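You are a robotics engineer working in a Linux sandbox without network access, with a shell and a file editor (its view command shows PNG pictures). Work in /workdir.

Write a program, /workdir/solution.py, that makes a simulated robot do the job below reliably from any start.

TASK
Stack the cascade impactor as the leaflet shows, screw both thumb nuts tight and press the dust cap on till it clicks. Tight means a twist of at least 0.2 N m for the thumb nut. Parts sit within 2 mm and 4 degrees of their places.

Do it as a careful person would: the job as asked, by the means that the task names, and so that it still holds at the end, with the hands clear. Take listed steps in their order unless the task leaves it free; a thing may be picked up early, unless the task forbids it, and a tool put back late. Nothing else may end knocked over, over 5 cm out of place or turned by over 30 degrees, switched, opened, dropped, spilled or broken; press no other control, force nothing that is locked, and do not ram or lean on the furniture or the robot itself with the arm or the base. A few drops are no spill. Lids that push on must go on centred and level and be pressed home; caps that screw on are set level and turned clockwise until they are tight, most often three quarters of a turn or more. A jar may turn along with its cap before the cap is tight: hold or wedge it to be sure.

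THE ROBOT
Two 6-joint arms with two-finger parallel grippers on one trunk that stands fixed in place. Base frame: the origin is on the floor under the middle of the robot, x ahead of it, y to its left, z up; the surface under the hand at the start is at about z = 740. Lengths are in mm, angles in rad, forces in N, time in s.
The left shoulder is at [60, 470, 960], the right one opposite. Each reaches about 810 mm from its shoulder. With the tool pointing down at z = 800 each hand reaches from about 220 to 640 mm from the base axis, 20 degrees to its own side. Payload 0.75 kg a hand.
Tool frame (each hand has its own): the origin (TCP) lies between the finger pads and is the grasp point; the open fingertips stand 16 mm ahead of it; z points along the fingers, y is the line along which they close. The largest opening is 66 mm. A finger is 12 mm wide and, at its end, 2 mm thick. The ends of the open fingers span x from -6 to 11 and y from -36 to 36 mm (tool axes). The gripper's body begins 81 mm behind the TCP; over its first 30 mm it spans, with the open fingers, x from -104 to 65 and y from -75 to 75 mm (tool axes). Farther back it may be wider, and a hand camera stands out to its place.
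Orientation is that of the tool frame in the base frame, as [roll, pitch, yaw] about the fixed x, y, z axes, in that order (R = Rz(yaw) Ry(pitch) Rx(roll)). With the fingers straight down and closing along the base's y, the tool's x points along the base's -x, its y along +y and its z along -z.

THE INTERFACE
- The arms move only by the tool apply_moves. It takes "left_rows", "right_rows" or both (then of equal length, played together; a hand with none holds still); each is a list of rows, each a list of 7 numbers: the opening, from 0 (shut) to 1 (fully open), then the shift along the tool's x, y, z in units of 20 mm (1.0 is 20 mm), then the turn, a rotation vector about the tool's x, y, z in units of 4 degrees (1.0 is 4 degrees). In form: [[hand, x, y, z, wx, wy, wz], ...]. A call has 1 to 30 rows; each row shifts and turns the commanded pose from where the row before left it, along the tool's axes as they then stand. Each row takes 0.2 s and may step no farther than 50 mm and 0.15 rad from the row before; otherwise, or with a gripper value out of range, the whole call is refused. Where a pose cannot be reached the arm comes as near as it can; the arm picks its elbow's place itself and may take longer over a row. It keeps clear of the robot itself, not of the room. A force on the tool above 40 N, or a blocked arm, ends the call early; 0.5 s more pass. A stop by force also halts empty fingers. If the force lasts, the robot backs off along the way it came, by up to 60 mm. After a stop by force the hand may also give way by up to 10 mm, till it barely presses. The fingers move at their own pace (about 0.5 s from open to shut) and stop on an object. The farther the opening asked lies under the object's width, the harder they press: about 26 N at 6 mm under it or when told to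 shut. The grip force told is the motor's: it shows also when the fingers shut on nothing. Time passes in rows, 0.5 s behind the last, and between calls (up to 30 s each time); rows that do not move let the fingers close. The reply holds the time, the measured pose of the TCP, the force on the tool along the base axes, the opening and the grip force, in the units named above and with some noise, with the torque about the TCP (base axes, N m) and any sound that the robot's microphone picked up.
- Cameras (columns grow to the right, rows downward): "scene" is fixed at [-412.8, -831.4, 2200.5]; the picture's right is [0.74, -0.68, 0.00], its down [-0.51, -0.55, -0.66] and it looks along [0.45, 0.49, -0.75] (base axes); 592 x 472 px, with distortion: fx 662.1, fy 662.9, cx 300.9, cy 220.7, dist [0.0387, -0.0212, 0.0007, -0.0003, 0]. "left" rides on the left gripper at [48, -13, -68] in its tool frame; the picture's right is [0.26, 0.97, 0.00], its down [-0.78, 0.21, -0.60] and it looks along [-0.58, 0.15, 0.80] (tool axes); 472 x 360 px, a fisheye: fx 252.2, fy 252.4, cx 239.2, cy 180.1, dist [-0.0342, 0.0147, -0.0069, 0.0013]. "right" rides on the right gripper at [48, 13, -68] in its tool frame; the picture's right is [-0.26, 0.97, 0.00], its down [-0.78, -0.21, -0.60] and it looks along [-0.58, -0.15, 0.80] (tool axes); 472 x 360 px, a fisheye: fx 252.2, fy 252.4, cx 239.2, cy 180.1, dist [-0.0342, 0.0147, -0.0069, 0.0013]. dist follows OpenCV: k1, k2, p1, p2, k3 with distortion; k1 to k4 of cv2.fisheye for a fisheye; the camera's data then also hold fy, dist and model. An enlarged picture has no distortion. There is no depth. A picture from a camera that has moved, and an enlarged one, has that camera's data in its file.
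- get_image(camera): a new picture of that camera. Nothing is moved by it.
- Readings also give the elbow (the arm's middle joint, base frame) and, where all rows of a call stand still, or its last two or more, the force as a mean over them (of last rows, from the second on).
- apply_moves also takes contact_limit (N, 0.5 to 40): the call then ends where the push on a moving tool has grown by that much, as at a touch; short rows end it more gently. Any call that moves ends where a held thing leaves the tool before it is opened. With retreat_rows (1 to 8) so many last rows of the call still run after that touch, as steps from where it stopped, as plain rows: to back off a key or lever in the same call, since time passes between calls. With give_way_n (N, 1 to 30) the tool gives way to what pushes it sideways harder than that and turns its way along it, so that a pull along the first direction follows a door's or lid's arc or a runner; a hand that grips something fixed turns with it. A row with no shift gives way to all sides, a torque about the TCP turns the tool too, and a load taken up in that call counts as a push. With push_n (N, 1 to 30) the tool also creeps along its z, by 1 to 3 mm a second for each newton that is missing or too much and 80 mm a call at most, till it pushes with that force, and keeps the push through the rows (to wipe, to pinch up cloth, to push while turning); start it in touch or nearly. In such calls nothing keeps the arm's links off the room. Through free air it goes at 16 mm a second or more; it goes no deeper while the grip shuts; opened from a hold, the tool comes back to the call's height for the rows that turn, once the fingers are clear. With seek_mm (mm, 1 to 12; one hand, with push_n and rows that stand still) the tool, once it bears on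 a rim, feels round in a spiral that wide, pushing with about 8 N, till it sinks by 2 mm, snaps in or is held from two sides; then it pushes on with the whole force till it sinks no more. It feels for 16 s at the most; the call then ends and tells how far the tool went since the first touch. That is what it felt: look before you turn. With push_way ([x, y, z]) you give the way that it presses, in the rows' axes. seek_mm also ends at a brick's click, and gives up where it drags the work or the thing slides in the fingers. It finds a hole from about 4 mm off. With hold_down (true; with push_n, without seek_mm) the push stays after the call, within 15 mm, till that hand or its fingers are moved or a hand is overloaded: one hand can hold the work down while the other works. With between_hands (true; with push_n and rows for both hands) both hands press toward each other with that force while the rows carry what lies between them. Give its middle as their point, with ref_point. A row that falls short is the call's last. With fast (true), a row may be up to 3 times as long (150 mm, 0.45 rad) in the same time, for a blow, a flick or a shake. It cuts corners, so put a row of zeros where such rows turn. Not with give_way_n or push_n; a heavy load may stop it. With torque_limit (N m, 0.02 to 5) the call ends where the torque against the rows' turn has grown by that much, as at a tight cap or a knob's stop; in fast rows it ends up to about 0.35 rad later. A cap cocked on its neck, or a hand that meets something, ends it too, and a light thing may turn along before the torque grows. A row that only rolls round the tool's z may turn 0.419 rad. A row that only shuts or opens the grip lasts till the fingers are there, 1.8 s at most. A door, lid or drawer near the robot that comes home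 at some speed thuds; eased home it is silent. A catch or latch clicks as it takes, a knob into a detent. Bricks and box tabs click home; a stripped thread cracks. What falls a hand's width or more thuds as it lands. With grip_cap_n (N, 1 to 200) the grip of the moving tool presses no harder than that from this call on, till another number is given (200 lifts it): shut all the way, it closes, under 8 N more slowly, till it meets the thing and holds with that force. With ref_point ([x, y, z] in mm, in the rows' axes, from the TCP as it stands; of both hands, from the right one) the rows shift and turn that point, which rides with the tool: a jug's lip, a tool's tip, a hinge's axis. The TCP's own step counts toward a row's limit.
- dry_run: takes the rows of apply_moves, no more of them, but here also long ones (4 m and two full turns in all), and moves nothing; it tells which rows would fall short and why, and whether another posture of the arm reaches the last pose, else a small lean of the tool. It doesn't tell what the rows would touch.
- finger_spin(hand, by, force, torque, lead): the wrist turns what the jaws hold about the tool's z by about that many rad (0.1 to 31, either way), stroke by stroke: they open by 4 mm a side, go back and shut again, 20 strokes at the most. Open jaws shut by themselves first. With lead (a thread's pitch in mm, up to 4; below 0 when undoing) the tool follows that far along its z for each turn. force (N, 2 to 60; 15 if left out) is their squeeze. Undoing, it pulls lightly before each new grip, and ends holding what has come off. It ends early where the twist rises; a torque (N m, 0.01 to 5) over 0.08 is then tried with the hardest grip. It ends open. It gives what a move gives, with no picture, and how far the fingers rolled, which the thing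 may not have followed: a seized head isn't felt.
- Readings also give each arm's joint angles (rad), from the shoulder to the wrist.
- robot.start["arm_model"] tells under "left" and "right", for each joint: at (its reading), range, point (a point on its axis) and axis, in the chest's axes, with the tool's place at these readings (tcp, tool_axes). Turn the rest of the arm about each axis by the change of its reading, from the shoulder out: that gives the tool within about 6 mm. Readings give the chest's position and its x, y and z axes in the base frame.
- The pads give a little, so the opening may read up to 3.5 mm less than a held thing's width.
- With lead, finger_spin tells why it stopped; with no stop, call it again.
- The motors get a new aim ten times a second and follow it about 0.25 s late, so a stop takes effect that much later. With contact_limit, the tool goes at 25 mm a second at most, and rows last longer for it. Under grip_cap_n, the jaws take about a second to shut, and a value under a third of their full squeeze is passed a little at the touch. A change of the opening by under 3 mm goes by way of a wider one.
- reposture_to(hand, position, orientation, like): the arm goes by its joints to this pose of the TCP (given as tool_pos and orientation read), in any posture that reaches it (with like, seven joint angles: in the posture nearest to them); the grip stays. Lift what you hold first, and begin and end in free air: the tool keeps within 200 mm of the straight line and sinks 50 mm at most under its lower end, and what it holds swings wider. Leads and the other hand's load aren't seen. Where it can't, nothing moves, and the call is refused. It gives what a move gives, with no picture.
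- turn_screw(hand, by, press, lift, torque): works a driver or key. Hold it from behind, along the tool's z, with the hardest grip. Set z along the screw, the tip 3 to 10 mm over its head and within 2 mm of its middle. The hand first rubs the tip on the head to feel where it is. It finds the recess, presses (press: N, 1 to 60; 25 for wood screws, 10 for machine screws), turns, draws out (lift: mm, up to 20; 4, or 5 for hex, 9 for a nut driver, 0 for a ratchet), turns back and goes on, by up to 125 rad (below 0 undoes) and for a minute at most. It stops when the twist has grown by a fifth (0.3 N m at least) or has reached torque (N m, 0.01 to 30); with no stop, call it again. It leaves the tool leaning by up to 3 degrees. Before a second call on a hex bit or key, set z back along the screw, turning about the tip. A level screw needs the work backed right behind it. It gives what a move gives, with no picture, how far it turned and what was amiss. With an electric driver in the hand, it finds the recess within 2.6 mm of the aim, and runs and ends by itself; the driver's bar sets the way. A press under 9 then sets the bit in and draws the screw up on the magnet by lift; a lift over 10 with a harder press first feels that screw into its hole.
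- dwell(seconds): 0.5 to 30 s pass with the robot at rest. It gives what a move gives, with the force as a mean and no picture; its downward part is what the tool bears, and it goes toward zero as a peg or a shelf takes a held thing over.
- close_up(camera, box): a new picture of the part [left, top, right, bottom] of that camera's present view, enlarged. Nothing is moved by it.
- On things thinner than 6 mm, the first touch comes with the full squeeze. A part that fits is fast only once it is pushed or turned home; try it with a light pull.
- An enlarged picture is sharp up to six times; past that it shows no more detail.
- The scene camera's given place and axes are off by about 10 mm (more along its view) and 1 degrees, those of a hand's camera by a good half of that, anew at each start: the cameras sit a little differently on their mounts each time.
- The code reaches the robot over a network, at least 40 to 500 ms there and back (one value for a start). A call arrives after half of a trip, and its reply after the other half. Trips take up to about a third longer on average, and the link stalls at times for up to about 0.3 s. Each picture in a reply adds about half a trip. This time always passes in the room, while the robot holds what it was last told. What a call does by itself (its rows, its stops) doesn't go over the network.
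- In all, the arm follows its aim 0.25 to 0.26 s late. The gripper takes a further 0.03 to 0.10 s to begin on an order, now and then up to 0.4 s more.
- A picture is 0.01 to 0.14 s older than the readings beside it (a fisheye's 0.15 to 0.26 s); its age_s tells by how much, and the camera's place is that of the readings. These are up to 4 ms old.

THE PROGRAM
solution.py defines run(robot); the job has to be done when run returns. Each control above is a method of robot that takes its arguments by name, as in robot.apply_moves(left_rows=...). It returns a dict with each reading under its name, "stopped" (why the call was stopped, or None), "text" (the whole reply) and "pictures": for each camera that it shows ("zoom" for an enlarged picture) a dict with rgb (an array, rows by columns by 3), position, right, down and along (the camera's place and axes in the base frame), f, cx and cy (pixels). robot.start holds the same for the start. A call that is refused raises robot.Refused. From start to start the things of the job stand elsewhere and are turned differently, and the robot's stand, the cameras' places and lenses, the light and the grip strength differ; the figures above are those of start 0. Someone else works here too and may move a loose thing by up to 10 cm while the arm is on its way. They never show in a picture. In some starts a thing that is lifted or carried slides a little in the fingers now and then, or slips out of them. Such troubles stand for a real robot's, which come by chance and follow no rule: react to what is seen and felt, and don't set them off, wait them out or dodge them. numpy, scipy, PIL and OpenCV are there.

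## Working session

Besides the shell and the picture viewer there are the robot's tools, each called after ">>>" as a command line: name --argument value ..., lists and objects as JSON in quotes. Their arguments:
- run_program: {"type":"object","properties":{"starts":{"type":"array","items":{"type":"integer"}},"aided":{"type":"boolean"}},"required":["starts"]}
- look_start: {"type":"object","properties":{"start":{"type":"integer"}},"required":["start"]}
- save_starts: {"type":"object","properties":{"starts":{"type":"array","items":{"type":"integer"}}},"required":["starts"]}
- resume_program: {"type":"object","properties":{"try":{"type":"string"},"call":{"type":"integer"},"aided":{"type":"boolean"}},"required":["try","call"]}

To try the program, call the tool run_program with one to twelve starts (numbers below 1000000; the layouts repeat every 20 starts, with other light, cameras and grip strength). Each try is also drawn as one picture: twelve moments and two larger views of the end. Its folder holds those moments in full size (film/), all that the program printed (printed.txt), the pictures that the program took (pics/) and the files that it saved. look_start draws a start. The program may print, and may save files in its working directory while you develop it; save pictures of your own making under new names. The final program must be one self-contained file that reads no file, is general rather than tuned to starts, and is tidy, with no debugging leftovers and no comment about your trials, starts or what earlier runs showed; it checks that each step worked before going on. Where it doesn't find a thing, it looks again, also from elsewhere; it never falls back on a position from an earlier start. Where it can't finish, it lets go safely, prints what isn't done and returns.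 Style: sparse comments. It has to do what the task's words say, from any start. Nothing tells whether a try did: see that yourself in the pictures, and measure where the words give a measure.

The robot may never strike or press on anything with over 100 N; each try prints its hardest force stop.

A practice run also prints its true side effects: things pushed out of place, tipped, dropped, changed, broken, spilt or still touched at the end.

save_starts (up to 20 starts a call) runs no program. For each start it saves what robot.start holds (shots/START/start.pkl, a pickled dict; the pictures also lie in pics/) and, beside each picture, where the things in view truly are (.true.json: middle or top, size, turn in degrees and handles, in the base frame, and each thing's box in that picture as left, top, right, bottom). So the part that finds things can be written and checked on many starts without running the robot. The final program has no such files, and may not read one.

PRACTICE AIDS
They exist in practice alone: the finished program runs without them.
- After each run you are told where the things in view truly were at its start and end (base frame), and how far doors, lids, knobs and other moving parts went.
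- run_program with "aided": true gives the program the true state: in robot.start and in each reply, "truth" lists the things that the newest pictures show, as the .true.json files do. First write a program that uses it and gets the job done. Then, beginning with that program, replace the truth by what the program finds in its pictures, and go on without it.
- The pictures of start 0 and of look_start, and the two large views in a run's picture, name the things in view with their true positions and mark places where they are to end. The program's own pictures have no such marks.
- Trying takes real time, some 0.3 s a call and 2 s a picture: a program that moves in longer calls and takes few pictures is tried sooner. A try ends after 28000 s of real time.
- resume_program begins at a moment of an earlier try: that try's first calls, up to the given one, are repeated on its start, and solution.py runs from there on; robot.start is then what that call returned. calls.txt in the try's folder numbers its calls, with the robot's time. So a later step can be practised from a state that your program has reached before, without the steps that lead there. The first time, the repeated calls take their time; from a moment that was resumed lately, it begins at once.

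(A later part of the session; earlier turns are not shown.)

```bash
cd /workdir && cat src/f_colour.py src/g_world.py
```

```text
from e_fit import *
from c_kin import *

TABLE = 740.0
LEAFLET_HALF_WIDTH, LEAFLET_HEIGHT, LEAFLET_LEAN = 210.0, 296.0, np.radians(15)
CELL = 2.0
GRID_X, GRID_Y = np.arange(150, 780, CELL), np.arange(-640, 640, CELL)
GRID = np.stack(np.meshgrid(GRID_X, GRID_Y, indexing='ij'), -1)
# Hue range (degrees) and saturation range in log colour ratios, balanced on the mat.
HUES = {'mat': (185, 255, 0.09, 0.25), 'green': (202, 240, 0.25, 9), 'teal': (160, 200, 0.2, 9),
        'blue': (100, 155, 0.25, 9), 'purple': (40, 90, 0.2, 9), 'red': (340, 380, 0.28, 9),
        'orange': (300, 335, 0.4, 9), 'yellow': (255, 300, 0.23, 9), 'beige': (272, 320, 0.09, 0.23)}


class Plan:
    """A picture laid flat on the table, with each cell sorted by colour."""

    def __init__(self, view, height=12.0):
        uv = view.pixel(np.dstack([GRID, np.full(GRID.shape[:2], TABLE + height)]))
        eye = view.pose[:3, 3]
        self.seen = view.shows(uv) & (sample(view.uncovered, uv) > 0)
        self.seen &= np.linalg.norm(GRID - eye[:2], axis=-1) < 1.5 * (eye[2] - TABLE)
        tone = np.log(sample(view.smooth, uv) + 6)
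        tint, light = tone[..., ::2] - tone[..., 1:2], tone.max(-1)
        mat_tint, mat_light = np.array([-0.17, -0.12]), 5.0
        for width in (0.11, 0.06, 0.04):
            like = self.seen & (np.linalg.norm(tint - mat_tint, axis=-1) < width)
            if like.sum() > 200:
                mat_tint, mat_light = np.median(tint[like], 0), np.median(light[like])
        tint = tint - mat_tint - [0.125, 0.105]
        hue, vivid = np.degrees(np.arctan2(tint[..., 1], tint[..., 0])), np.linalg.norm(tint, axis=-1)
        self.colour = {name: self.seen & ((hue - a) % 360 < b - a) & (vivid > low) & (vivid <= high)
                       for name, (a, b, low, high) in HUES.items()}
        dark = light < mat_light - 0.7
        self.colour['black'] = self.seen & dark & (vivid < 0.2)
        self.colour['grey'] = self.seen & ~dark & (vivid < 0.09)

    def spots(self, zones):
        """Places where every zone (colours, inner and outer radius, share wanted) is met, best first."""
        masks = [np.any([self.colour[c] for c in zone[0].split()], 0) for zone in zones]
        reach = int(zones[0][2] / CELL) * 2 + 1
        score = 1.0 * (cv2.blur(masks[0] * 1.0, (reach, reach)) > 0.1)
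        for mask, (_, inner, outer, share) in zip(masks, zones):
            k = np.arange(60)
            radii = np.sqrt(np.linspace(inner**2, outer**2, len(k))) / CELL
            i, j = np.nonzero(score)
            probes = (np.clip(i[:, None] + np.round(radii * np.cos(2.4 * k)).astype(int), 0, len(GRID_X) - 1),
                      np.clip(j[:, None] + np.round(radii * np.sin(2.4 * k)).astype(int), 0, len(GRID_Y) - 1))
            seen = self.seen[probes].mean(1)
            found = mask[probes].mean(1) / (seen + 0.05)
            score[i, j] *= np.where((found > share) & (seen > 0.55), found, 0)
        score = cv2.GaussianBlur(score, (0, 0), 1.5)
        out = []
        while score.max() > 0.005 and len(out) < 6:
            out.append(GRID[np.unravel_index(score.argmax(), score.shape)])
            score[np.linalg.norm(GRID - out[-1], axis=-1) < 30] = 0
        return out

    def bars(self):
        """Middles and directions of long teal patches."""
        count, labels = cv2.connectedComponents(self.colour['teal'].astype(np.uint8))
        out = []
        for k in np.flatnonzero(np.bincount(labels.ravel(), minlength=count) * CELL**2 > 1500):
            if k:
                middle, size, angle = cv2.minAreaRect(GRID[labels == k].astype(np.float32))
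                if 105 < max(size) < 150 and min(size) < 45:
                    out.append((np.array(middle), np.radians(angle + 90 * (size[1] > size[0]))))
        return out


def find_leaflet(plans):
    """The leaflet's pose, from the strip of mat that it hides in every picture."""
    mat = sum(p.colour['mat'] * 1.0 for p in plans) / np.clip(sum(p.seen * 1.0 for p in plans), 1, 3)
    mat = np.minimum(mat, 1).astype(np.float32)
    x, y = np.mgrid[-40:41, -125:126] * CELL
    found = []
    for yaw in np.radians(np.arange(-10, 11, 2)):
        depth, across = x * np.cos(yaw) + y * np.sin(yaw), np.abs(y * np.cos(yaw) - x * np.sin(yaw))
        under = (depth > 0) & (depth < 40) & (across < LEAFLET_HALF_WIDTH)
        around = (depth > -25) & (depth < 40) & (across < LEAFLET_HALF_WIDTH + 25)
        score = cv2.filter2D(mat, -1, (around - 3.0 * under).astype(np.float32), borderType=cv2.BORDER_CONSTANT)
        found.append((score.max(), yaw, *GRID[np.unravel_index(score.argmax(), score.shape)]))
    _, yaw, x, y = max(found)
    return frame(rot_z(yaw), (x, y, TABLE))


Kind = namedtuple('Kind', 'solids count zones radius height width tip_height')


def stage(colour):
    return Kind(SHAPES['stage'], 1, [(colour, 0, 14, 0.6), (colour, 16, 23, 0.6), ('mat', 34, 42, 0.35)], 25, 19, 50, 6.5)


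KINDS = {
    'red stage': stage('red'), 'blue stage': stage('blue'), 'yellow stage': stage('yellow'),
    'filter holder': Kind(SHAPES['filter'], 1, [('purple', 19, 25, 0.5), ('mat', 34, 42, 0.35)], 25, 16, 50, 5.5),
    'green stage': stage('green'),
    'yoke bar': Kind(SHAPES['yoke'], 1, None, 63, 9, 26, 2.0),
    'dust cap': Kind(SHAPES['cap'], 1, [('orange', 0, 8, 0.6), ('mat', 20, 27, 0.45)], 10, 15, 20, 4.0),
    'base': Kind(SHAPES['base'], 1, [('black', 0, 24, 0.35), ('grey', 34, 44, 0.35), ('mat', 85, 100, 0.3)],
                 84, ROD_TOP, 0, 0),
    'inlet cone': Kind(SHAPES['cone'], 1, [('black', 0, 23, 0.6), ('mat', 34, 42, 0.35)], 25, 55, 14, 36.0),
    'collection plate': Kind(SHAPES['plate'], 4, [('beige', 0, 10, 0.5), ('grey black', 16, 24, 0.3),
                                                  ('mat', 34, 42, 0.35)], 25, 16, 50, 5.5),
    'thumb nut': Kind(SHAPES['nut'], 2, [('yellow beige', 6, 12, 0.5), ('mat', 21, 28, 0.5)], 13.5, 15, 27, 5.0),
}
LANDMARKS = ('red stage', 'blue stage', 'yellow stage', 'green stage', 'filter holder', 'yoke bar')
from f_colour import *

# Per arm: joint offsets, sag under weight, the root's pose, the hand's pose, and what is left over nearby.
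ARM_ERRORS = np.r_[[0.05] * 6, [0.003, 0.006, 0.015, 0.015], [5.0] * 3, [0.012] * 3, [1.0] * 3, [0.006] * 3,
                   [0.5] * 3, [0.002] * 3]
LEFT_OVER = slice(22, 28)


def weight_torques(side, q):
    axes, points = joint_axes(side, q)
    loads = ((7.8, 0.3 * points[1] + 0.7 * points[2], 2), (7.4, (points[2] + points[3]) / 2, 3),
             (7.8, points[3] + 80 * axes[5], 6))
    torques = np.zeros(6)
    for weight, place, joints in loads:
        lever = place - points[:joints]
        torques[:joints] += weight * (axes[:joints, 1] * lever[:, 0] - axes[:joints, 0] * lever[:, 1]) / 1000
    return torques


def camera_mount(side):
    s = 1 if side == 'right' else -1
    axes = [[-0.256 * s, -0.7757, -0.577], [0.9667, -0.2053 * s, -0.1528 * s], [0, -0.5967, 0.8024]]
    return frame(rot(rotvec(axes)), [47.7, 12.65 * s, -68.3])


class Thing:
    def __init__(self, name, slot):
        self.name, self.kind, self.slot = name, KINDS[name], slot
        self.solids = list(self.kind.solids)
        self.known = False
        self.loose = True


class World:
    """A Kalman filter over both arms' errors and the places of the things on the table."""

    def __init__(self):
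        n = len(ARM_ERRORS)
        self.arm_slot = {'left': slice(0, n), 'right': slice(n, 2 * n)}
        names = [name for name, kind in KINDS.items() for _ in range(kind.count)]
        self.things = [Thing(name, slice(2 * n + 3 * k, 2 * n + 3 * k + 3)) for k, name in enumerate(names)]
        self.base = self.named('base')[0]
        self.mount = {side: camera_mount(side) for side in SHOULDER}
        self.x = np.zeros(2 * n + 3 * len(names))
        self.leaflet = None
        self.loosen()

    def named(self, name):
        return [t for t in self.things if t.name == name]

    def on_table(self):
        return [t for t in self.things if t.known and t.loose]

    def covers(self, thing, point):
        return distance(thing.solids, apply(inv(self.pose(thing)), (*point[:2], TABLE + 7))) < 5

    def loosen(self):
        self.P = np.diag(np.square(np.r_[ARM_ERRORS, ARM_ERRORS, [30, 30, 0.2] * len(self.things)]))
        self.last_q = {}

    def put(self, thing, T, doubt):
        k = thing.slot
        self.x[k], self.P[k], self.P[:, k] = (*T[:2, 3], np.arctan2(T[1, 0], T[0, 0])), 0, 0
        self.P[k, k] = np.diag(np.square([doubt, doubt, doubt / 100]))
        thing.known = True

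    def unsettle(self, thing, doubt):
        self.P[thing.slot, thing.slot] += np.diag(np.square([doubt, doubt, doubt / 100]))

    def pose(self, thing):
        x, y, yaw = self.x[thing.slot]
        return frame(rot_z(yaw), (x, y, TABLE))

    def ends(self, side, e):
        root = frame(None, SHOULDER[side]) @ frame(rot(e[13:16]), e[10:13]) @ frame(None, -SHOULDER[side])
        return root, frame(rot(e[19:22]), e[16:19])

    def bend(self, side, q, e):
        return e[:6] + np.r_[0, e[6:10], 0] * weight_torques(side, q)

    def tool(self, side, q, e=None):
        """The tool's true pose at these joint readings."""
        e = self.x[self.arm_slot[side]] if e is None else e
        root, hand = self.ends(side, e)
        return nudge(root @ forward(side, q + self.bend(side, q, e)) @ hand, e[LEFT_OVER])

    def joints(self, side, T, near=None, margin=0.02):
        """The joint readings at which the tool truly has this pose."""
        e = self.x[self.arm_slot[side]]
        root, hand = self.ends(side, e)
        true = inverse(side, inv(root) @ nudge(T, -e[LEFT_OVER]) @ inv(hand), near)
        if true is None:
            return None
        q = true - self.bend(side, true - e[:6], e)
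        straight = np.arctan2(UPPER_ARM[0], UPPER_ARM[2])
        free = np.all(q > Q_LOW + margin) and np.all(q < Q_HIGH - margin)
        return q if free and min(q[2], true[2]) > straight + 0.1 + 2 * margin else None

    def enter(self, view):
        """Lets the left-over error fade with the way travelled since this arm's last picture."""
        side = view.side
        keep = np.exp(-np.linalg.norm(view.q - self.last_q.get(side, view.q + 9)) / 0.7)
        k = np.arange(len(self.x))[self.arm_slot[side]][LEFT_OVER]
        self.x[k] *= keep
        self.P[k] *= keep
        self.P[:, k] *= keep
        self.P[k, k] += (1.06 - keep**2) * ARM_ERRORS[LEFT_OVER] ** 2
        self.last_q[side] = view.q
        e = self.x[self.arm_slot[side]]
        T = self.tool(side, view.q)
        view.sway = np.stack([difference(self.tool(side, view.q, e + d), T) / d.sum()
                              for d in np.diag(ARM_ERRORS / 100)], 1)
        view.pose = T @ self.mount[side]

    def sensitivity(self, view, thing):
        """How the thing's seeming pose in this picture depends on the state."""
        lever = self.pose(thing)[:3, 3] - (view.pose @ inv(self.mount[view.side]))[:3, 3]
        A = np.zeros((6, len(self.x)))
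        A[:, self.arm_slot[view.side]] = -np.r_[view.sway[:3] + np.cross(view.sway[3:].T, lever).T, view.sway[3:]]
        A[[0, 1, 5], thing.slot] = np.eye(3)
        return A

    def block(self, view, thing):
        """Tells the picture what may stand between its camera and this thing."""
        eye, goal = view.pose[:3, 3], self.pose(thing)[:3, 3]
        line = np.linspace(eye, goal, 15)
        view.blockers = list(view.carried)
        for other in self.on_table():
            T = self.pose(other)
            low = line[line[:, 2] < TABLE + other.kind.height + 5]
            if other is not thing and np.linalg.norm(T[:2, 3] - eye[:2]) < np.linalg.norm((goal - eye)[:2]) + 30 and \
                    np.linalg.norm(low[:, :2] - T[:2, 3], axis=1).min() < other.kind.radius + thing.kind.radius:
                view.blockers.append((other.solids, inv(view.pose) @ T))

    def measure(self, view, thing, start=None):
        """Fits a thing where it is expected, or at `start`."""
        T = self.pose(thing)
        self.block(view, thing)
        A = self.sensitivity(view, thing)
        slack = A @ self.P @ A.T + spread(0.4, 0.004)
        far = np.linalg.norm(T[:3, 3] - view.pose[:3, 3])
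        if start is None:
            doubt = np.sqrt(np.linalg.eigvalsh(slack[:3, :3])[-1])
            start = T
            if doubt * view.f[0] / far > 0.8 and thing is not self.base:
                start = view.search(thing.solids, T, int(np.clip(3 * doubt * view.f[0] / far, 3, 16)))[1]
        widths = (4, 3, 2, 1.5, 1, 1) if thing is self.base else (2.5, 1.5, 1, 1)
        return view.fit(thing.solids, start, 2 * slack, T, widths)

    def absorb(self, view, thing, fit):
        """Takes a fit into the filter, unless it is poor or contradicts what is known."""
        if fit.match < 0.4 or fit.shown < (0.1 if thing is self.base else 0.5):
            return False
        A = self.sensitivity(view, thing)
        floor = spread(0.1, 0.001) if thing is self.base else spread(0.15, 0.01)
        sight = fit.pose[:3, 3] - view.pose[:3, 3]
        floor[:3, :3] += (np.outer(sight, sight) * (0.35 / thing.kind.radius) ** 2 + 0.2**2 * np.eye(3)) * (sight @ sight) / view.f[0] ** 2
        temper = np.linalg.inv(np.eye(6) + fit.information @ floor)
        H = temper @ fit.information
        b = H @ difference(fit.pose, self.pose(thing)) + temper @ fit.slope
        C = A @ self.P @ A.T
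        S = np.linalg.inv(np.eye(6) + H @ C)
        if (S @ b) @ (C + floor) @ (S @ b) > 40:
            return False
        gain = self.P @ A.T @ S
        self.x += gain @ b
        self.P -= gain @ H @ A @ self.P
        self.P = (self.P + self.P.T) / 2
        view.pose = self.tool(view.side, view.q) @ self.mount[view.side]
        return True

    def confirm(self, view, thing):
        return self.absorb(view, thing, self.measure(view, thing))

    def candidates(self, view, plan, thing):
        """Fits of such a thing wherever the picture shows one standing on the table, best first."""
        name, kind, solids = thing.name, thing.kind, thing.solids
        view.blockers = view.carried
        if name == 'yoke bar':
            guesses = [[frame(rot_z(yaw), (*p, TABLE))] for p, yaw in plan.bars()]
        elif name == 'base':
            eye = view.pose[:3, 3]
            guesses = [[frame(rot_z(yaw), (*(p + (eye[:2] - p) * 12 / (eye[2] - TABLE)), TABLE))
                        for yaw in np.radians(np.arange(0, 180, 4))] for p in plan.spots(kind.zones)[:2]]
        else:
            guesses = [[frame(None, (*p, TABLE))] for p in plan.spots(kind.zones)]
        fits = []
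        for group in guesses:
            outline = solids[:2] if name == 'base' else solids
            reach = int((14 if name == 'base' else 8) * view.f[0] / np.linalg.norm(group[0][:3, 3] - view.pose[:3, 3]))
            T = max((view.search(outline, T, reach, (0.96, 1.0, 1.04)) for T in group), key=lambda found: found[0])[1]
            fit = view.fit(outline, T, spread(8.0, (0.02, 0.02, 0.1)))
            if name == 'base':
                fit = view.fit(solids, fit.pose, spread(8.0, (0.02, 0.02, 0.1)), widths=(4, 3, 2, 1.5, 1, 1))
            if fit.match > 0.42 and fit.shown > 0.6:
                fits.append(fit)
        return sorted(fits, key=lambda fit: -fit.match)

    def anchor(self, view):
        """Ties a picture to the parts that are alone in their colour."""
        self.enter(view)
        plan, to_camera = Plan(view), inv(view.pose)
        found = [(thing, self.candidates(view, plan, thing)) for thing in self.things if thing.name in LANDMARKS]
        for thing, fits in sorted((f for f in found if f[1]), key=lambda f: -f[1][0].match):
            T = view.pose @ to_camera @ fits[0].pose
            was_known = thing.known
            if not was_known:
                self.put(thing, T, 30.0)
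            thing.known = self.absorb(view, thing, self.measure(view, thing, T)) or was_known

    def locate(self, views, things):
        """Puts each thing where most of these pictures show one of its kind that is not yet accounted for."""
        for view in views:
            view.pose = self.tool(view.side, view.q) @ self.mount[view.side]
        plans, sightings = [Plan(view) for view in views], {}
        for thing in things:
            thing.known = False
        for thing in things:
            if thing.name not in sightings:
                sightings[thing.name] = [f for pair in zip(views, plans) for f in self.candidates(*pair, thing)]
            fits = [f for f in sightings[thing.name] if not any(self.covers(t, f.pose[:3, 3]) for t in self.on_table())]
            groups = [[g for g in fits if np.linalg.norm(g.pose[:2, 3] - f.pose[:2, 3]) < 12] for f in fits]
            if groups:
                best = max(groups, key=lambda group: sum(f.match**3 for f in group))
                self.put(thing, max(best, key=lambda f: f.match * f.information[0, 0]).pose, 5.0)
        return plans

    def survey(self, views):
        for view in views:
            self.anchor(view)
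        self.leaflet = find_leaflet(self.locate(views, self.things))
        self.loosen()
        for view in views:
            self.update(view)

    def update(self, view, first=()):
        """Refines the state on the nearest things in a picture; gives those that it shows where expected."""
        self.enter(view)
        far = {t: np.linalg.norm(self.pose(t)[:3, 3] - view.pose[:3, 3]) for t in self.on_table()}
        near = sorted((t for t in far if far[t] < 460), key=lambda t: (t not in first, far[t]))
        return [t for t in near if self.confirm(view, t)]

    def find_mount(self, views):
        """Where the camera truly sits on the hand, from the outline of the open fingers."""
        nominal, fits = camera_mount(views[0].side), []
        for view in views:
            view.pose, fingers = nominal, [Fingers(view.gap)]
            T = view.search(fingers, np.eye(4), 45, np.arange(0.84, 1.19, 0.02))[1]
            fits.append(view.fit(fingers, T, spread(5.0, 0.006), np.eye(4)))
        best = max(f.match for f in fits)
        shift = np.median([difference(f.pose, np.eye(4)) for f in fits if f.match >= 0.9 * best], 0)
        self.mount[views[0].side] = inv(nudge(np.eye(4), shift)) @ nominal

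    def mask_fingers(self, view, gap):
        to_camera = inv(self.mount[view.side])
        view.blockers = view.carried = [([SolidFingers(gap)], to_camera)]
        covered = np.zeros((view.h, view.w), np.uint8)
        for side in (-1, 1):
            rings = Fingers(gap).sections(side)
            rings = np.concatenate([rings, (rings + rings[:, [1, 3, 0, 2]]) / 2], 1)
            for pair in zip(rings, rings[1:]):
                uv = view.project(apply(to_camera, np.vstack(pair)))
                cv2.fillConvexPoly(covered, cv2.convexHull(np.clip(uv, -3000, 3000).astype(np.int32)), 1)
        view.uncovered = 1 - cv2.dilate(covered, np.ones((7, 7), np.uint8))
```

```bash
cd /workdir && cat src/h_arm.py src/i_plan.py src/j_hand.py src/k_job.py
```

```text
from g_world import *

FULL_GAP = 66.0
ROW_SHIFT, ROW_TURN = 20.0, np.radians(4)


class Setback(Exception):
    """A step did not go as planned."""


def joint_distance(a, b):
    """Roughly how far the hand's parts move between two postures, in mm."""
    return max(np.linalg.norm((b - a) * [500, 450, 350, 200, 250, 150]), 0.1)


class Arm:
    """Moves one arm by joint readings, allowing for its sag and friction."""

    def __init__(self, side, robot, world):
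        self.side, self.robot, self.world = side, robot, world
        self.opening = FULL_GAP
        self.trim, self.drag = np.zeros(6), np.zeros(6)
        self.way = np.zeros(6)
        self.load, self.grip = None, None
        self.outward = np.sign(SHOULDER[side][1])
        self.rest = inverse(side, frame(leaning(-0.6 * self.outward, -0.2), (300, 420 * self.outward, 1010)))
        self.read(robot.start)
        self.aim = self.q.copy()

    def read(self, reply):
        side = self.side
        told = frame(Rotation.from_euler('xyz', reply[side + '_orientation']).as_matrix(), reply[side + '_tool_pos'])
        coarse = np.array(reply[side + '_joint angles'])[[0, 1, 3, 4, 5, 6]]
        if side == 'left':
            coarse = coarse * [-1, 1, 1, -1, 1, -1]
        fine = inverse(side, told, coarse, -0.1)
        self.q = coarse if fine is None or np.abs(fine - coarse).max() > 0.02 else fine
        self.gap = reply[side + '_finger_gap']
        self.force, self.torque = np.array(reply[side + '_ft_force']), np.array(reply[side + '_ft_torque'])
        return reply

    @property
    def pose(self):
        return self.world.tool(self.side, self.q)

    def aim_for(self, q, way=0):
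        """The aim at which the joints come to q, moving this way (-1 to 1) against their friction."""
        weight = weight_torques(self.side, q)
        sag = np.array([0, 1.75, 0, 0, 0, 0]) + np.array([0, 2.7, 2.6, 15, 15, 0]) * weight
        friction = np.array([2, 3.75, 2.8, 1, 1.8, 1]) + np.array([0, 1, 1, 0, 0, 0]) * weight
        return q + self.trim + way * self.drag + (way * friction - sag) / 1000

    def play(self, aims=(), rest=2, **options):
        rows, hand = [], float(np.clip(self.opening / FULL_GAP, 0, 1))
        for aim in aims:
            stride = difference(forward(self.side, aim), forward(self.side, self.aim))
            parts = int(max(np.linalg.norm(stride[:3]) / 45, np.linalg.norm(stride[3:]) / 0.135)) + 1
            for q in np.linspace(self.aim, aim, parts + 1)[1:]:
                step = inv(forward(self.side, self.aim)) @ forward(self.side, q)
                rows.append(np.r_[hand, step[:3, 3] / ROW_SHIFT, rotvec(step[:3, :3]) / ROW_TURN].tolist())
                self.aim = q
        rows += [[hand] + [0.0] * 6] * rest
        for k in range(0, len(rows), 30):
            reply = self.read(self.robot.apply_moves(**{self.side + '_rows': rows[k:k + 30]}, **options))
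            if reply['stopped']:
                self.aim = self.aim_for(self.q)
                raise Setback(f"{self.side} arm stopped: {reply['stopped']}")
        return reply

    def reposture(self, q):
        T = forward(self.side, q)
        self.read(self.robot.reposture_to(hand=self.side, position=T[:3, 3].tolist(),
                                          orientation=Rotation.from_matrix(T[:3, :3]).as_euler('xyz').tolist()))
        self.aim = q

    def follow(self, waypoints, step=25.0):
        """Passes through joint readings, easing in and out."""
        route = np.array([self.q, *waypoints])
        marks = np.cumsum([0] + [joint_distance(a, b) for a, b in zip(route, route[1:])])
        count = int(marks[-1] / step) + 3
        speed = np.minimum(np.minimum(np.arange(count), np.arange(count)[::-1]) + 0.5, 3)
        run = np.cumsum(speed) / speed.sum() * marks[-1]
        self.play([self.aim_for(q) for q in np.stack([np.interp(run, marks, joint) for joint in route.T], 1)])

    def joints(self, T):
        q = self.world.joints(self.side, T, self.q, 0.0)
        if q is None:
            raise Setback(f'{self.side} arm cannot reach {np.round(T[:3, 3])}')
        return q

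    def glide(self, T, step=5.0, **options):
        """Goes slowly along a straight line to a pose."""
        here = self.pose
        change = difference(T, here)
        turn = np.linalg.norm(change[3:])
        count = int(max(np.linalg.norm(change[:3]) / step, turn / 0.05)) + 2
        route = [self.joints(nudge(here, change * t)) for t in np.sin(np.linspace(0, np.pi / 2, count + 1))]
        way = self.joints(nudge(here, change * np.repeat([1, turn > 0.02], 3))) - self.q
        self.way = way = np.clip(way / 0.0007, -1, 1)
        aims = [self.aim_for(q, way) for q in route[1:]]
        return self.play([self.aim_for(route[0], way / 2), *aims, aims[-1], self.aim_for(route[-1])], rest=0, **options)

    def settle(self, T, within=0.5, tries=5):
        """Corrects what friction has left of the way to a pose."""
        for _ in range(tries):
            miss = difference(T, self.pose)
            turn = np.linalg.norm(miss[3:])
            if np.linalg.norm(miss[:3] / within) < 1 and turn < 0.02:
                return True
            short = np.clip(self.joints(nudge(self.pose, miss * np.repeat([1, 0.4], 3))) - self.q, -0.008, 0.008)
            self.trim += 0.3 * short
            self.drag = np.clip(self.drag + 0.25 * short * self.way, -0.002, 0.006)
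            self.glide(T)
        return False

    def look(self):
        view = EdgeView(self.robot.get_image(camera=self.side)['pictures'][self.side])
        view.side, view.q, view.gap = self.side, self.q, self.gap
        return view
from h_arm import *
import itertools

STAND_FRONT, STAND_TOP, WALL_BEHIND_LEAFLET = 178.0, 840.0, 120.0
LEAST_WRIST_BEND = 0.33


def prism(outline, y_from, y_to, spacing=11.0):
    """Points over a body with this (x, z) outline."""
    outline = np.array(outline, float)
    rim = np.vstack([np.linspace(a, b, int(np.linalg.norm(b - a) / spacing) + 1, endpoint=False)
                     for a, b in zip(outline, np.roll(outline, -1, 0))])
    ys = np.linspace(y_from, y_to, int((y_to - y_from) / spacing) + 2)
    return np.array([(x, y, z) for x, z in rim for y in ys] +
                    [(x, y, z) for x, z in (rim[::2] + rim.mean(0)) / 2 for y in (y_from, y_to)])


def hand_body(side):
    y = 15 if side == 'right' else -15
    return np.vstack([prism([(-20, -70), (20, -70), (20, -100), (-20, -100)], -76, 76),
                      prism([(42, -77), (55, -67), (70, -86), (55, -98), (25, -110)], y - 11, y + 11),
                      prism([(-20, -90), (-105, -97), (-118, -119), (-80, -142), (-25, -125)], -29, 29),
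                      prism([(-28, -110), (28, -110), (28, -225), (-28, -225)], -30, 30, 20)])


def finger_points(gap):
    sections = np.concatenate([Fingers(gap).sections(side) for side in (-1, 1)], 1)
    return np.vstack([sections, (sections[1:] + sections[:-1]) / 2]).reshape(-1, 3)


def outline_points(solids):
    return np.vstack([s.fixed[::4, :3] for s in solids])


class Planner:
    """Keeps one arm, and what it holds, clear of the room."""

    def __init__(self, arm):
        self.arm, self.world = arm, arm.world
        self.body = hand_body(arm.side)

    def cloud(self, gap, load=None, grip=None):
        held = [apply(grip, outline_points(load.solids))] if load else []
        return np.vstack([self.body, finger_points(gap), *held])

    def reach(self, T, margin=0.03):
        q = self.world.joints(self.arm.side, T, margin=margin)
        return q if q is not None and q[4] > LEAST_WRIST_BEND else None

    def clearance(self, postures, cloud, ignore=(), table=True):
        world, side = self.world, self.arm.side
        P, girth = [], []
        for q in postures:
            T = world.tool(side, q)
            P += [apply(T, cloud), np.linspace(apply(T, (0, 0, -HAND_LENGTH)), elbow_of(side, q), 12)]
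            girth += [np.zeros(len(cloud)), np.full(12, 45.0)]
        P, girth = np.vstack(P), np.concatenate(girth)
        x, y, z = apply(inv(world.leaflet), P).T
        face = z * np.sin(LEAFLET_LEAN) - x * np.cos(LEAFLET_LEAN)
        gaps = [beyond(face - 8, np.abs(y) - LEAFLET_HALF_WIDTH - 12, z - LEAFLET_HEIGHT, x - 120) - girth,
                beyond(P[:, 0] - STAND_FRONT, P[:, 2] - STAND_TOP) - girth,
                world.leaflet[0, 3] + WALL_BEHIND_LEAFLET - P[:, 0] - girth]
        if table:
            gaps.append(P[:, 2] - TABLE - girth)
        for thing in world.on_table():
            T = world.pose(thing)
            near = P[:, 2] - girth < TABLE + thing.kind.height + 70
            near &= np.hypot(P[:, 0] - T[0, 3], P[:, 1] - T[1, 3]) - girth < thing.kind.radius + 30
            if thing not in ignore and near.any():
                gaps.append(distance(thing.solids, apply(inv(T), P[near])) - girth[near])
        return min(g.min() for g in gaps)

    def route(self, goal, margin=14.0):
        """Joint waypoints to the goal by the shortest way that stays clear."""
        arm = self.arm
        cloud = self.cloud(max(arm.gap, arm.opening), arm.load, arm.grip)
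        nodes = [arm.q, goal, arm.rest]
        for q in (arm.q, goal, (arm.q + goal) / 2):
            T = self.world.tool(arm.side, q)
            inward = unit((SHOULDER[arm.side] - T[:3, 3]) * [1, 1, 0])
            for rise, shift in itertools.product((0, 35, 80, 150, 230), (0, 90 * inward, -70 * T[:3, 2] * [1, 1, 0])):
                via = self.reach(frame(T[:3, :3], T[:3, 3] + rise * UP + shift))
                if via is not None and self.clearance([via], cloud) > margin:
                    nodes.append(via)
        ends = [min(self.clearance([q], cloud) - 2, margin) for q in nodes[:2]]
        length = np.array([[joint_distance(a, b) for b in nodes] for a in nodes])
        slack = {}

        def spare(i, j):
            if (i, j) not in slack:
                wanted = min([margin] + [ends[k] for k in (i, j) if k < 2])
                slack[i, j] = self.clearance(np.linspace(nodes[i], nodes[j], int(length[i, j] / 12) + 2), cloud) - wanted
            return slack[i, j]

        paths = [(0, *vias, 1) for n in range(3) for vias in itertools.permutations(range(2, len(nodes)), n)]
        for path in sorted(paths, key=lambda p: sum(length[leg] + 10 for leg in zip(p, p[1:]))):
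            if all(spare(*leg) >= 0 for leg in zip(path, path[1:])):
                return [nodes[k] for k in path[1:]]
        raise Setback(f'no free way for the {arm.side} arm')
from i_plan import *
from harness import note  # dev

PAD = np.array([3.7, 0.0, 8.0])
Grasp = namedtuple('Grasp', 'cost hand heading lean')


def grip_pose(kind, place, heading, lean):
    R = leaning(heading, lean)
    lowest = min((R @ (x, 0, FINGERTIP))[2] for x in FINGER[0, 1:3])
    return frame(R, place + np.r_[-(R @ PAD)[:2], kind.tip_height - lowest])


def backed(T, back, up):
    """A tool pose drawn back against its heading, and raised."""
    return frame(T[:3, :3], T[:3, 3] - back * unit(np.cross(T[:3, 1], UP)) + up * UP)


def hover(T, scale=1.0):
    return backed(T, 60 * scale * max(-T[2, 0], 0), 42 * scale * -T[2, 2])


def tilt(T):
    return np.arccos(np.clip(T[2, 2], -1, 1))


class Hand(Planner):
    """One arm with its camera: looks, picks and sets down."""

    def look(self, *first):
        arm, world = self.arm, self.world
        view = self.view = arm.look()
        world.mask_fingers(view, arm.gap)
        if arm.load:
            self.watch_load(view)
        before = arm.pose  # dev
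        seen = world.update(view, first)
        note('look', arm.side, [t.name for t in first if t not in seen], len(seen), difference(arm.pose, before) * [1, 1, 1, 1e3, 1e3, 1e3], view=view, hand=self)  # dev
        return all(t in seen for t in first)

    def watch_load(self, view):
        arm, mount = self.arm, self.world.mount[self.arm.side]
        view.pose = mount
        start = view.search(arm.load.solids, arm.grip, 14, (0.97, 1.0, 1.03))[1]
        fit = view.fit(arm.load.solids, start, spread(2.0, 0.05), arm.grip, (4, 3, 2, 1.5, 1, 1))
        note('load', round(fit.match, 2), round(fit.shown, 2), difference(fit.pose, arm.grip) * [1, 1, 1, 57.3, 57.3, 57.3], arm.gap)  # dev
        if fit.match > 0.3:
            arm.grip = fit.pose
        view.carried.append((arm.load.solids, inv(mount) @ arm.grip))

    def travel(self, T):
        goal = self.reach(T, 0.0)
        if goal is None:
            raise Setback(f'{self.arm.side} arm cannot reach {np.round(T[:3, 3])}')
        self.arm.follow(self.route(goal), 18.0 if self.arm.load else 28.0)

    def park(self):
        if joint_distance(self.arm.q, self.arm.rest) > 30:
            self.arm.follow(self.route(self.arm.rest), 28.0)

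    def rate(self, poses, cloud, ignore=(), least=3.0):
        """What it costs to pass through these poses; infinite if out of reach or too tight."""
        postures = [self.reach(T) for T in poses]
        if any(q is None for q in postures):
            return np.inf
        room = self.clearance(np.linspace(postures[0], postures[-1], 4), cloud, ignore, table=False)
        if room < least:
            return np.inf
        q = postures[-1]
        return (10 / min(room, 20) + 0.2 * abs(q[3]) + 0.1 * abs(q[5]) + 3 * max(0.7 - q[4], 0)
                + 2 * max(0.9 - q[2], 0) + 2 * max(q[2] - 2.4, 0))

    def grasps(self, thing, T, lean):
        """Ways to take a thing that stands at this pose."""
        headings = np.radians(np.arange(-180, 180, 10))
        if thing.name == 'yoke bar':
            headings = np.arctan2(T[1, 0], T[0, 0]) + np.array([0, np.pi])
        cloud = self.cloud(self.wide(thing))
        poses = [grip_pose(thing.kind, T[:3, 3], heading, lean) for heading in headings]
        found = [Grasp(self.rate([hover(G), G], cloud, [thing]), self, h, lean) for G, h in zip(poses, headings)]
        return sorted((g for g in found if g.cost < np.inf), key=lambda g: g.cost)

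    def wide(self, thing):
        return min(thing.kind.width + 20, FULL_GAP)

    def pick(self, thing, grasp):
        arm, world = self.arm, self.world

        def goal():
            return grip_pose(thing.kind, world.pose(thing)[:3, 3], grasp.heading, grasp.lean)

        arm.opening = self.wide(thing)
        self.travel(hover(goal(), 1.3))
        world.unsettle(thing, 1.5)
        if not self.look(thing):
            raise Setback(f'the {thing.name} is not where it was')
        arm.glide(backed(goal(), 0, 4), 7.0)
        if not self.look(thing):
            raise Setback(f'the {thing.name} is not between the fingers')
        arm.glide(goal())
        arm.settle(goal(), np.array([1.0, 1.0, 0.7]), 3)
        note('at grip', difference(arm.pose, goal()) * [1, 1, 1, 1e3, 1e3, 1e3])  # dev
        self.look(thing)  # dev
        arm.opening = thing.kind.width - 10
        arm.play(rest=2)
        arm.load, arm.grip, thing.loose = thing, inv(arm.pose) @ world.pose(thing), False
        arm.grip[1, 3] = 0
        self.look()  # dev
        arm.glide(backed(arm.pose, 0, 36), 7.0)
        self.look()

    def carrying(self, T, heading, lean):
        """The tool pose that brings the load upright to this pose."""
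        R, grip = leaning(heading, lean), self.arm.grip
        R = rot(np.cross(R @ grip[:3, 2], UP)) @ R
        R = rot(np.cross(R @ grip[:3, 2], UP)) @ R
        if self.arm.load.name == 'yoke bar':
            x, y, _ = T[:3, :3].T @ R @ grip[:3, 0]
            R = rot_z(-np.arctan(y / x)) @ R
        return frame(R, T[:3, 3] - R @ grip[:3, 3])

    def release(self):
        self.arm.opening = self.arm.load.kind.width + 5
        self.arm.play(rest=2)
        self.arm.load = None
from j_hand import *

STACK = ['filter holder', 'collection plate', 'blue stage', 'collection plate', 'green stage', 'collection plate',
         'yellow stage', 'collection plate', 'red stage', 'inlet cone']
SPIGOT = 4.0
# Where each hand looks from: x, y outward, z, heading inward, lean.
OUTLOOKS = [(380, 440, 1000, 1.5, -0.45), (420, 330, 1000, 1.2, -0.3), (300, 300, 1000, 1.6, -0.3),
            (410, 170, 1010, 1.4, -0.2), (310, 120, 1010, 1.6, -0.15), (360, 30, 1020, 1.5, 0.0)]


class Job:
    def __init__(self, robot):
        self.robot, self.world = robot, World()
        self.hands = [Hand(Arm(side, robot, self.world)) for side in SHOULDER]
        self.level = CUP_TOP - SPIGOT
        self.done = 0

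    def prepare(self):
        for hand in self.hands:
            hand.arm.reposture(hand.arm.rest)
        views = []
        for hand in self.hands:
            arm, own = hand.arm, []
            for x, y, z, heading, lean in OUTLOOKS:
                arm.follow([inverse(arm.side, frame(leaning(-heading * arm.outward, lean), (x, y * arm.outward, z)))], 35.0)
                own.append(arm.look())
            arm.follow([arm.rest], 35.0)
            self.world.find_mount(own)
            views += own
        for view in views:
            self.world.mask_fingers(view, view.gap)
        self.world.survey(views)

    def seat(self):
        return self.world.pose(self.world.base) @ frame(None, self.level * UP)

    def deliveries(self, hand, thing, lean):
        seat, found = self.seat(), []
        across = np.arctan2(seat[1, 1], seat[0, 1])
        cloud = hand.cloud(thing.kind.width + 5)
        for side, skew in itertools.product((0, np.pi), (0, -0.09, 0.09, -0.18, 0.18)):
            G = grip_pose(thing.kind, seat[:3, 3], across + side + skew, lean)
            cost = hand.rate([backed(G, 60, 16), backed(G, 0, 14), G], cloud, least=1.5)
            found.append(Grasp(cost, hand, across + side + skew, lean))
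        return sorted((g for g in found if g.cost < np.inf), key=lambda g: g.cost)

    def stack(self, name):
        world, plans = self.world, []
        things = [t for t in world.named(name) if t in world.on_table()]
        for lean in np.radians([45, 50, 55]):
            for hand in self.hands:
                for put in self.deliveries(hand, things[0], lean)[:1]:
                    plans += [(take.cost + put.cost, thing, take, put) for thing in things
                              for take in hand.grasps(thing, world.pose(thing), lean)[:1]]
            if plans:
                break
        cost, thing, take, put = min(plans, key=lambda plan: plan[0])
        hand, arm = take.hand, take.hand.arm
        note('==', name, arm.side, round(take.cost, 1), round(put.cost, 1), np.degrees([take.heading, put.heading, put.lean]))  # dev
        for other in self.hands:
            if other is not hand:
                other.park()
        hand.pick(thing, take)

        def goal(back, up):
            return backed(hand.carrying(self.seat(), put.heading, put.lean), back, up)

        hand.travel(goal(60, 16))
        hand.look(world.base)
        arm.glide(goal(0, 11), 6.0)
        hand.look(world.base)
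        arm.glide(goal(0, 6.5))
        arm.settle(goal(0, 6.5), np.array([0.6, 0.6, 2.0]))
        hand.look(world.base)
        note('above', difference(arm.pose, goal(0, 0)) * [1, 1, 1, 1e3, 1e3, 1e3], arm.force)  # dev
        arm.glide(goal(0, -0.5), 2.0)
        hand.look(world.base)
        note('down', difference(arm.pose, goal(0, 0)) * [1, 1, 1, 1e3, 1e3, 1e3], arm.force)  # dev
        away = goal(60, 16)
        hand.release()
        world.base.solids.append(Placed(thing.solids, frame(None, self.level * UP)))
        self.level += thing.kind.height - SPIGOT
        hand.look(world.base)
        arm.glide(away, 8.0)
        hand.look(world.base)
```

```bash
cd /workdir && cat src/a_geom.py src/b_cam.py src/c_kin.py; cat harness.py show.py tr.py; cat solution.py
```

```text
import numpy as np
from scipy.spatial.transform import Rotation

UP = np.array([0.0, 0.0, 1.0])


def rot(v):
    return Rotation.from_rotvec(v).as_matrix()


def rotvec(R):
    return Rotation.from_matrix(R).as_rotvec()


def unit(v):
    v = np.asarray(v, float)
    return v / np.maximum(np.linalg.norm(v, axis=-1, keepdims=True), 1e-12)


def frame(R=None, p=(0, 0, 0)):
    T = np.eye(4)
    if R is not None:
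        T[:3, :3] = R
    T[:3, 3] = p
    return T


def inv(T):
    return frame(T[:3, :3].T, -T[:3, :3].T @ T[:3, 3])


def apply(T, P):
    return np.asarray(P, float) @ T[:3, :3].T + T[:3, 3]
from a_geom import *
import cv2


class View:
    """A picture with its lens; points are in the camera's frame (x right, y down, z ahead)."""

    def __init__(self, pic):
        self.rgb = np.ascontiguousarray(pic['rgb'], np.uint8)
        self.h, self.w = self.rgb.shape[:2]
        self.f = np.array([pic['f'], pic.get('fy', pic['f'])], float)
        self.c = np.array([pic['cx'], pic['cy']], float)
        self.model = pic.get('model')
        self.dist = np.array(pic.get('dist', np.zeros(5)), float)
        self.told = frame(rot(rotvec(np.c_[pic['right'], pic['down'], pic['along']])), pic['position'])
        self.pose = self.told

    def project(self, P):
        P = np.asarray(P, float)
        k = self.dist
        if self.model == 'fisheye':
            r = np.maximum(np.hypot(P[..., 0], P[..., 1]), 1e-9)
            t = np.minimum(np.arctan2(r, P[..., 2]), 1.6)
            s = t * t
            m = P[..., :2] * (t * (1 + s * (k[0] + s * (k[1] + s * (k[2] + s * k[3])))) / r)[..., None]
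        else:
            m = P[..., :2] / np.maximum(P[..., 2:], 1.0)
            if self.model == 'radial':
                s = np.minimum((m * m).sum(-1, keepdims=True), 1.0)
                m = m * (1 + s * (k[0] + s * (k[1] + s * k[4])))
        return m * self.f + self.c

    def ray(self, uv):
        m = (np.asarray(uv, float) - self.c) / self.f
        d = np.maximum(np.linalg.norm(m, axis=-1, keepdims=True), 1e-9)
        k, t = self.dist, d
        if self.model == 'fisheye':
            for _ in range(6):
                s = t * t
                t = d / (1 + s * (k[0] + s * (k[1] + s * (k[2] + s * k[3]))))
            return np.concatenate([m / d * np.sin(t), np.cos(t)], -1)
        if self.model == 'radial':
            for _ in range(6):
                s = t * t
                t = d / (1 + s * (k[0] + s * (k[1] + s * k[4])))
        return unit(np.concatenate([m / d * t, np.ones_like(d)], -1))

    def pixel(self, P):
        return self.project(apply(inv(self.pose), P))

    def on_level(self, uv, z):
        d = self.ray(uv) @ self.pose[:3, :3].T
        return self.pose[:3, 3] + d * ((z - self.pose[2, 3]) / np.minimum(d[..., 2:], -1e-3))
from a_geom import *

UPPER_ARM, FOREARM, HAND_LENGTH = np.array([59.5, 0.0, 300.0]), 300.0, 199.8
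Q_LOW = np.array([-3.05, -1.81, 0.035, -3.05, -1.83, -3.05])
Q_HIGH = np.array([3.05, 1.22, 3.10, 3.05, 2.19, 3.05])
SHOULDER = {'left': np.array([60.0, 470.0, 960.0]), 'right': np.array([60.0, -470.0, 960.0])}


def rot_y(a):
    c, s = np.cos(a), np.sin(a)
    return np.array([[c, 0, s], [0, 1, 0], [-s, 0, c]])


def rot_z(a):
    c, s = np.cos(a), np.sin(a)
    return np.array([[c, -s, 0], [s, c, 0], [0, 0, 1]])


def leaning(heading, lean):
    """Tool axes with the fingers pointing `lean` off straight down, toward `heading`."""
    return rot_z(heading) @ rot_y(np.pi - lean)


def forward(side, q):
    R = rot_z(q[0]) @ rot_y(q[1])
    elbow = SHOULDER[side] + R @ UPPER_ARM
    R = R @ rot_y(q[2])
    wrist = elbow + FOREARM * R[:, 2]
    R = R @ rot_z(q[3]) @ rot_y(q[4]) @ rot_z(q[5])
    return frame(R, wrist + HAND_LENGTH * R[:, 2])


def elbow_of(side, q):
    return SHOULDER[side] + rot_z(q[0]) @ rot_y(q[1]) @ UPPER_ARM


def inverse(side, T, near=None, margin=0.0):
    """Joint angles for a tool pose (nearest to `near` if given), or None if out of reach."""
    w = T[:3, 3] - HAND_LENGTH * T[:3, 2] - SHOULDER[side]
    d, upper = np.linalg.norm(w), np.linalg.norm(UPPER_ARM)
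    if not 120 < d < upper + FOREARM - 0.5 - 100 * margin:
        return None
    line = np.arctan2(np.hypot(w[0], w[1]), w[2])
    q0 = np.arctan2(w[1], w[0])
    q1 = line - np.arccos((upper**2 + d**2 - FOREARM**2) / (2 * upper * d)) - np.arctan2(UPPER_ARM[0], UPPER_ARM[2])
    pitch = line + np.arccos((FOREARM**2 + d**2 - upper**2) / (2 * FOREARM * d))
    M = (rot_z(q0) @ rot_y(pitch)).T @ T[:3, :3]
    q = np.array([q0, q1, pitch - q1, np.arctan2(M[1, 2], M[0, 2]),
                  np.arccos(np.clip(M[2, 2], -1, 1)), np.arctan2(M[2, 1], -M[2, 0])])
    options = [q]
    if near is not None:
        options.append(q * [1, 1, 1, 1, -1, 1] - np.pi * np.sign(q) * [0, 0, 0, 1, 0, 1])
        options = [min(options, key=lambda o: np.abs(o - near).sum())]
    q = options[0]
    return q if np.all(q > Q_LOW + margin) and np.all(q < Q_HIGH - margin) else None


def joint_axes(side, q):
    """Each joint's axis and a point on it."""
    R = rot_z(q[0]) @ rot_y(q[1] + q[2])
    elbow = elbow_of(side, q)
    wrist = elbow + FOREARM * R[:, 2]
    W = R @ rot_z(q[3]) @ rot_y(q[4])
    return (np.array([UP, R[:, 1], R[:, 1], R[:, 2], W[:, 1], W[:, 2]]),
            np.array([SHOULDER[side], SHOULDER[side], elbow, wrist, wrist, wrist]))
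import pickle,time
class Logged:
    def __init__(self,robot):
        self._r=robot;self.start=robot.start;self.Refused=robot.Refused;self.n=0;CUR[0]=self;self._f=open('log.pkl','wb')
        self._put(dict(n=0,name='start',kw={},r=dict(robot.start)))
    def _put(self,d):
        d['wall']=time.time();pickle.dump(d,self._f);self._f.flush()
    def __getattr__(self,name):
        if name.startswith('_'):raise AttributeError(name)
        fn=getattr(self._r,name)
        def call(**kw):
            r=fn(**kw);self.n+=1
            self._put(dict(n=self.n,name=name,kw=kw,r=dict(r)))
            return r
        return call
def readlog(d):
    out=[]
    with open(d+'/log.pkl','rb') as f:
        while 1:
            try:out.append(pickle.load(f))
            except (EOFError,pickle.UnpicklingError):return out
CUR=[None]
def note(*a,view=None,hand=None):
    import numpy as np
    r=CUR[0]
    if r is None:
        print(*a);return
    with np.printoptions(precision=1,suppress=True,linewidth=220):
        with open('out.txt','a') as f:print(r.n,*a,file=f)
    if view is not None:
        w=hand.world
        with open('looks.pkl','ab') as f:
            pickle.dump(dict(n=r.n,side=view.side,q=view.q,gap=view.gap,pose=view.pose,mount=w.mount[view.side],
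              things=[(t.name,w.pose(t)) for t in w.on_table()],stack=[(getattr(s,'name',None),s.pose) for s in w.base.solids[4:]],
              load=(hand.arm.load.name,hand.arm.grip) if hand.arm.load else None),f)
class P(pickle.Pickler):
    def persistent_id(self,o):return 'robot' if isinstance(o,Logged) else None
def save(job,tag):
    with open(f'state_{tag}_{CUR[0].n}.pkl','wb') as f:P(f).dump(job)
def restore(path,robot=None):
    u=pickle.Unpickler(open(path,'rb'));u.persistent_load=lambda pid:robot
    return u.load()
# show.py RUN n1 n2 ... [-r raw] [-s scale] [-c cols] [-g gain] [-b l,t,r,b]
import sys;sys.path.insert(0,'/workdir')
from dev import *
from harness import *
from k_job import *
def looks(d):
    out={}
    with open(d+'/looks.pkl','rb') as f:
        while 1:
            try:x=pickle.load(f);out[x['n']]=x
            except EOFError:return out
def rundir(k):return sorted(glob.glob(f'/workdir/runs/{k}*'))[0] if not os.path.isdir(f'/workdir/runs/{k}') else f'/workdir/runs/{k}'
def items(k):
    it=[]
    for name,T in k['things']:
        so=list(KINDS[name].solids)
        if name=='base':so+=[Placed(KINDS[n].solids,P) for n,(_,P) in zip(STACK[:10]+['yoke bar','thumb nut','thumb nut','dust cap'],k['stack'])]
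        it.append((so,T))
    if k['load']:it.append((KINDS[k['load'][0]].solids,k['pose']@inv(k['mount'])@k['load'][1]))
    return it
def draw(v,it,scale,gain):
    im=cv2.resize((255*(v.rgb/255.)**(1/gain)).astype(np.uint8),None,fx=scale,fy=scale,interpolation=cv2.INTER_CUBIC)
    base=list(v.blockers)
    for so,T in it:
        v.blockers=base+[(s,inv(v.pose)@U) for s,U in it if s is not so]
        E=v.model_edges(so,T)[0]
        for p in v.trace(E,T)[0]:
            x,y=np.round((p+.5)*scale-.5).astype(int);im[y:y+1+(scale>2),x:x+1+(scale>2)]=(255,0,255) if so is not it[-1][0] else (255,255,0)
    return im
if __name__=='__main__':
    a=sys.argv[1:];o=dict(s=1.5,c=2,g=1.2,b=None);raw='-r' in a
    if raw:a.remove('-r')
    for k in list(o):
        if '-'+k in a:i=a.index('-'+k);o[k]=eval(a[i+1]);del a[i:i+2]
    d=rundir(a[0]);L=readlog(d);K=looks(d) if os.path.exists(d+'/looks.pkl') else {};ims=[]
    for n in map(int,a[1:]):
        v=EdgeView(list(L[n]['r']['pictures'].values())[0]);it=[]
        if (n in K or n-1 in K) and not raw:
            k=K.get(n) or K[n-1];v.pose=k['pose'];v.blockers=[([SolidFingers(k['gap'])],inv(k['mount']))];it=items(k)
        im=draw(v,it,o['s'],o['g'])
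        if o['b']:l,t,r,b=[int(x*o['s']) for x in o['b']];im=im[t:b,l:r].copy()
        cv2.putText(im,str(n),(5,18),0,.6,(255,255,0),2);ims.append(im)
    grid(ims,o['c'],'/workdir/tmp/a.png')
# tr.py RUN : changes of the truth over a try
import sys;sys.path.insert(0,'/workdir')
from show import *
L=readlog(rundir(sys.argv[1]));seen=set();lo=int(sys.argv[2]) if len(sys.argv)>2 else 29;hi=int(sys.argv[3]) if len(sys.argv)>3 else 1e9
only=sys.argv[4] if len(sys.argv)>4 else ''
for d in L:
    out=[]
    for t in d['r'].get('truth') or []:
        k=(t['name'],tuple(t['centre']),t.get('yaw'),t.get('tilt'))
        if k not in seen and abs(t['centre'][1])<600 and only in t['name']:out.append(f"{t['name'][:8]} {[int(x) for x in t['centre']]} y{t.get('yaw'):.0f} t{t.get('tilt')}")
        seen.add(k)
    if out and lo<=d['n']<=hi:print(d['n'],' | '.join(out))
import sys,glob;sys.path[:0]=['/workdir/src','/workdir']
from harness import *
from k_job import *
def run(robot):
    robot=Logged(robot);job=restore(glob.glob('/workdir/runs/009*/state_2*')[0],robot);W=job.world
    L,R=job.hands
    def zoom(h,P,size):
        u,v=h.view.pixel(P);r=size*252/np.linalg.norm(P-h.view.pose[:3,3])
        robot.close_up(camera=h.arm.side,box=[int(max(u-r,0)),int(max(v-r,0)),int(min(u+r,471)),int(min(v+r,359))]);note('zoom')
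    B=W.pose(W.base)
    for z,back in((100,70),(170,70)):
        R.travel(backed(frame(leaning(0,0.8),B[:3,3]+z*UP),back,0));R.look(W.base)
    stud=apply(B,(-48,0,178))
    for lean,back,up in ((0.8,22,22),(0.3,5,40)):
        R.travel(backed(frame(leaning(0.1,lean),stud),back,up));R.look(W.base);zoom(R,stud,20)
    for h,names in ((R,['thumb nut','dust cap','yoke bar','green stage']),(L,['inlet cone','collection plate'])):
        for name in names:
            t=max((t for t in W.named(name) if t.loose),key=lambda t:abs(W.pose(t)[1,3]))
            for lean,sc in ((0.87,0.15),(0.2,0.3)):
                g=h.grasps(t,W.pose(t),lean)
                if not g:continue
                note(name,lean);h.arm.opening=66
                G=lambda:grip_pose(t.kind,W.pose(t)[:3,3],g[0].heading,lean)
                h.travel(hover(G(),1.3));h.look(t);h.arm.glide(hover(G(),sc));h.look(t);zoom(h,W.pose(t)[:3,3]+UP*t.kind.height/2,min(t.kind.radius,28)*1.35)
                h.arm.glide(hover(G(),1.3))
        h.park()
```

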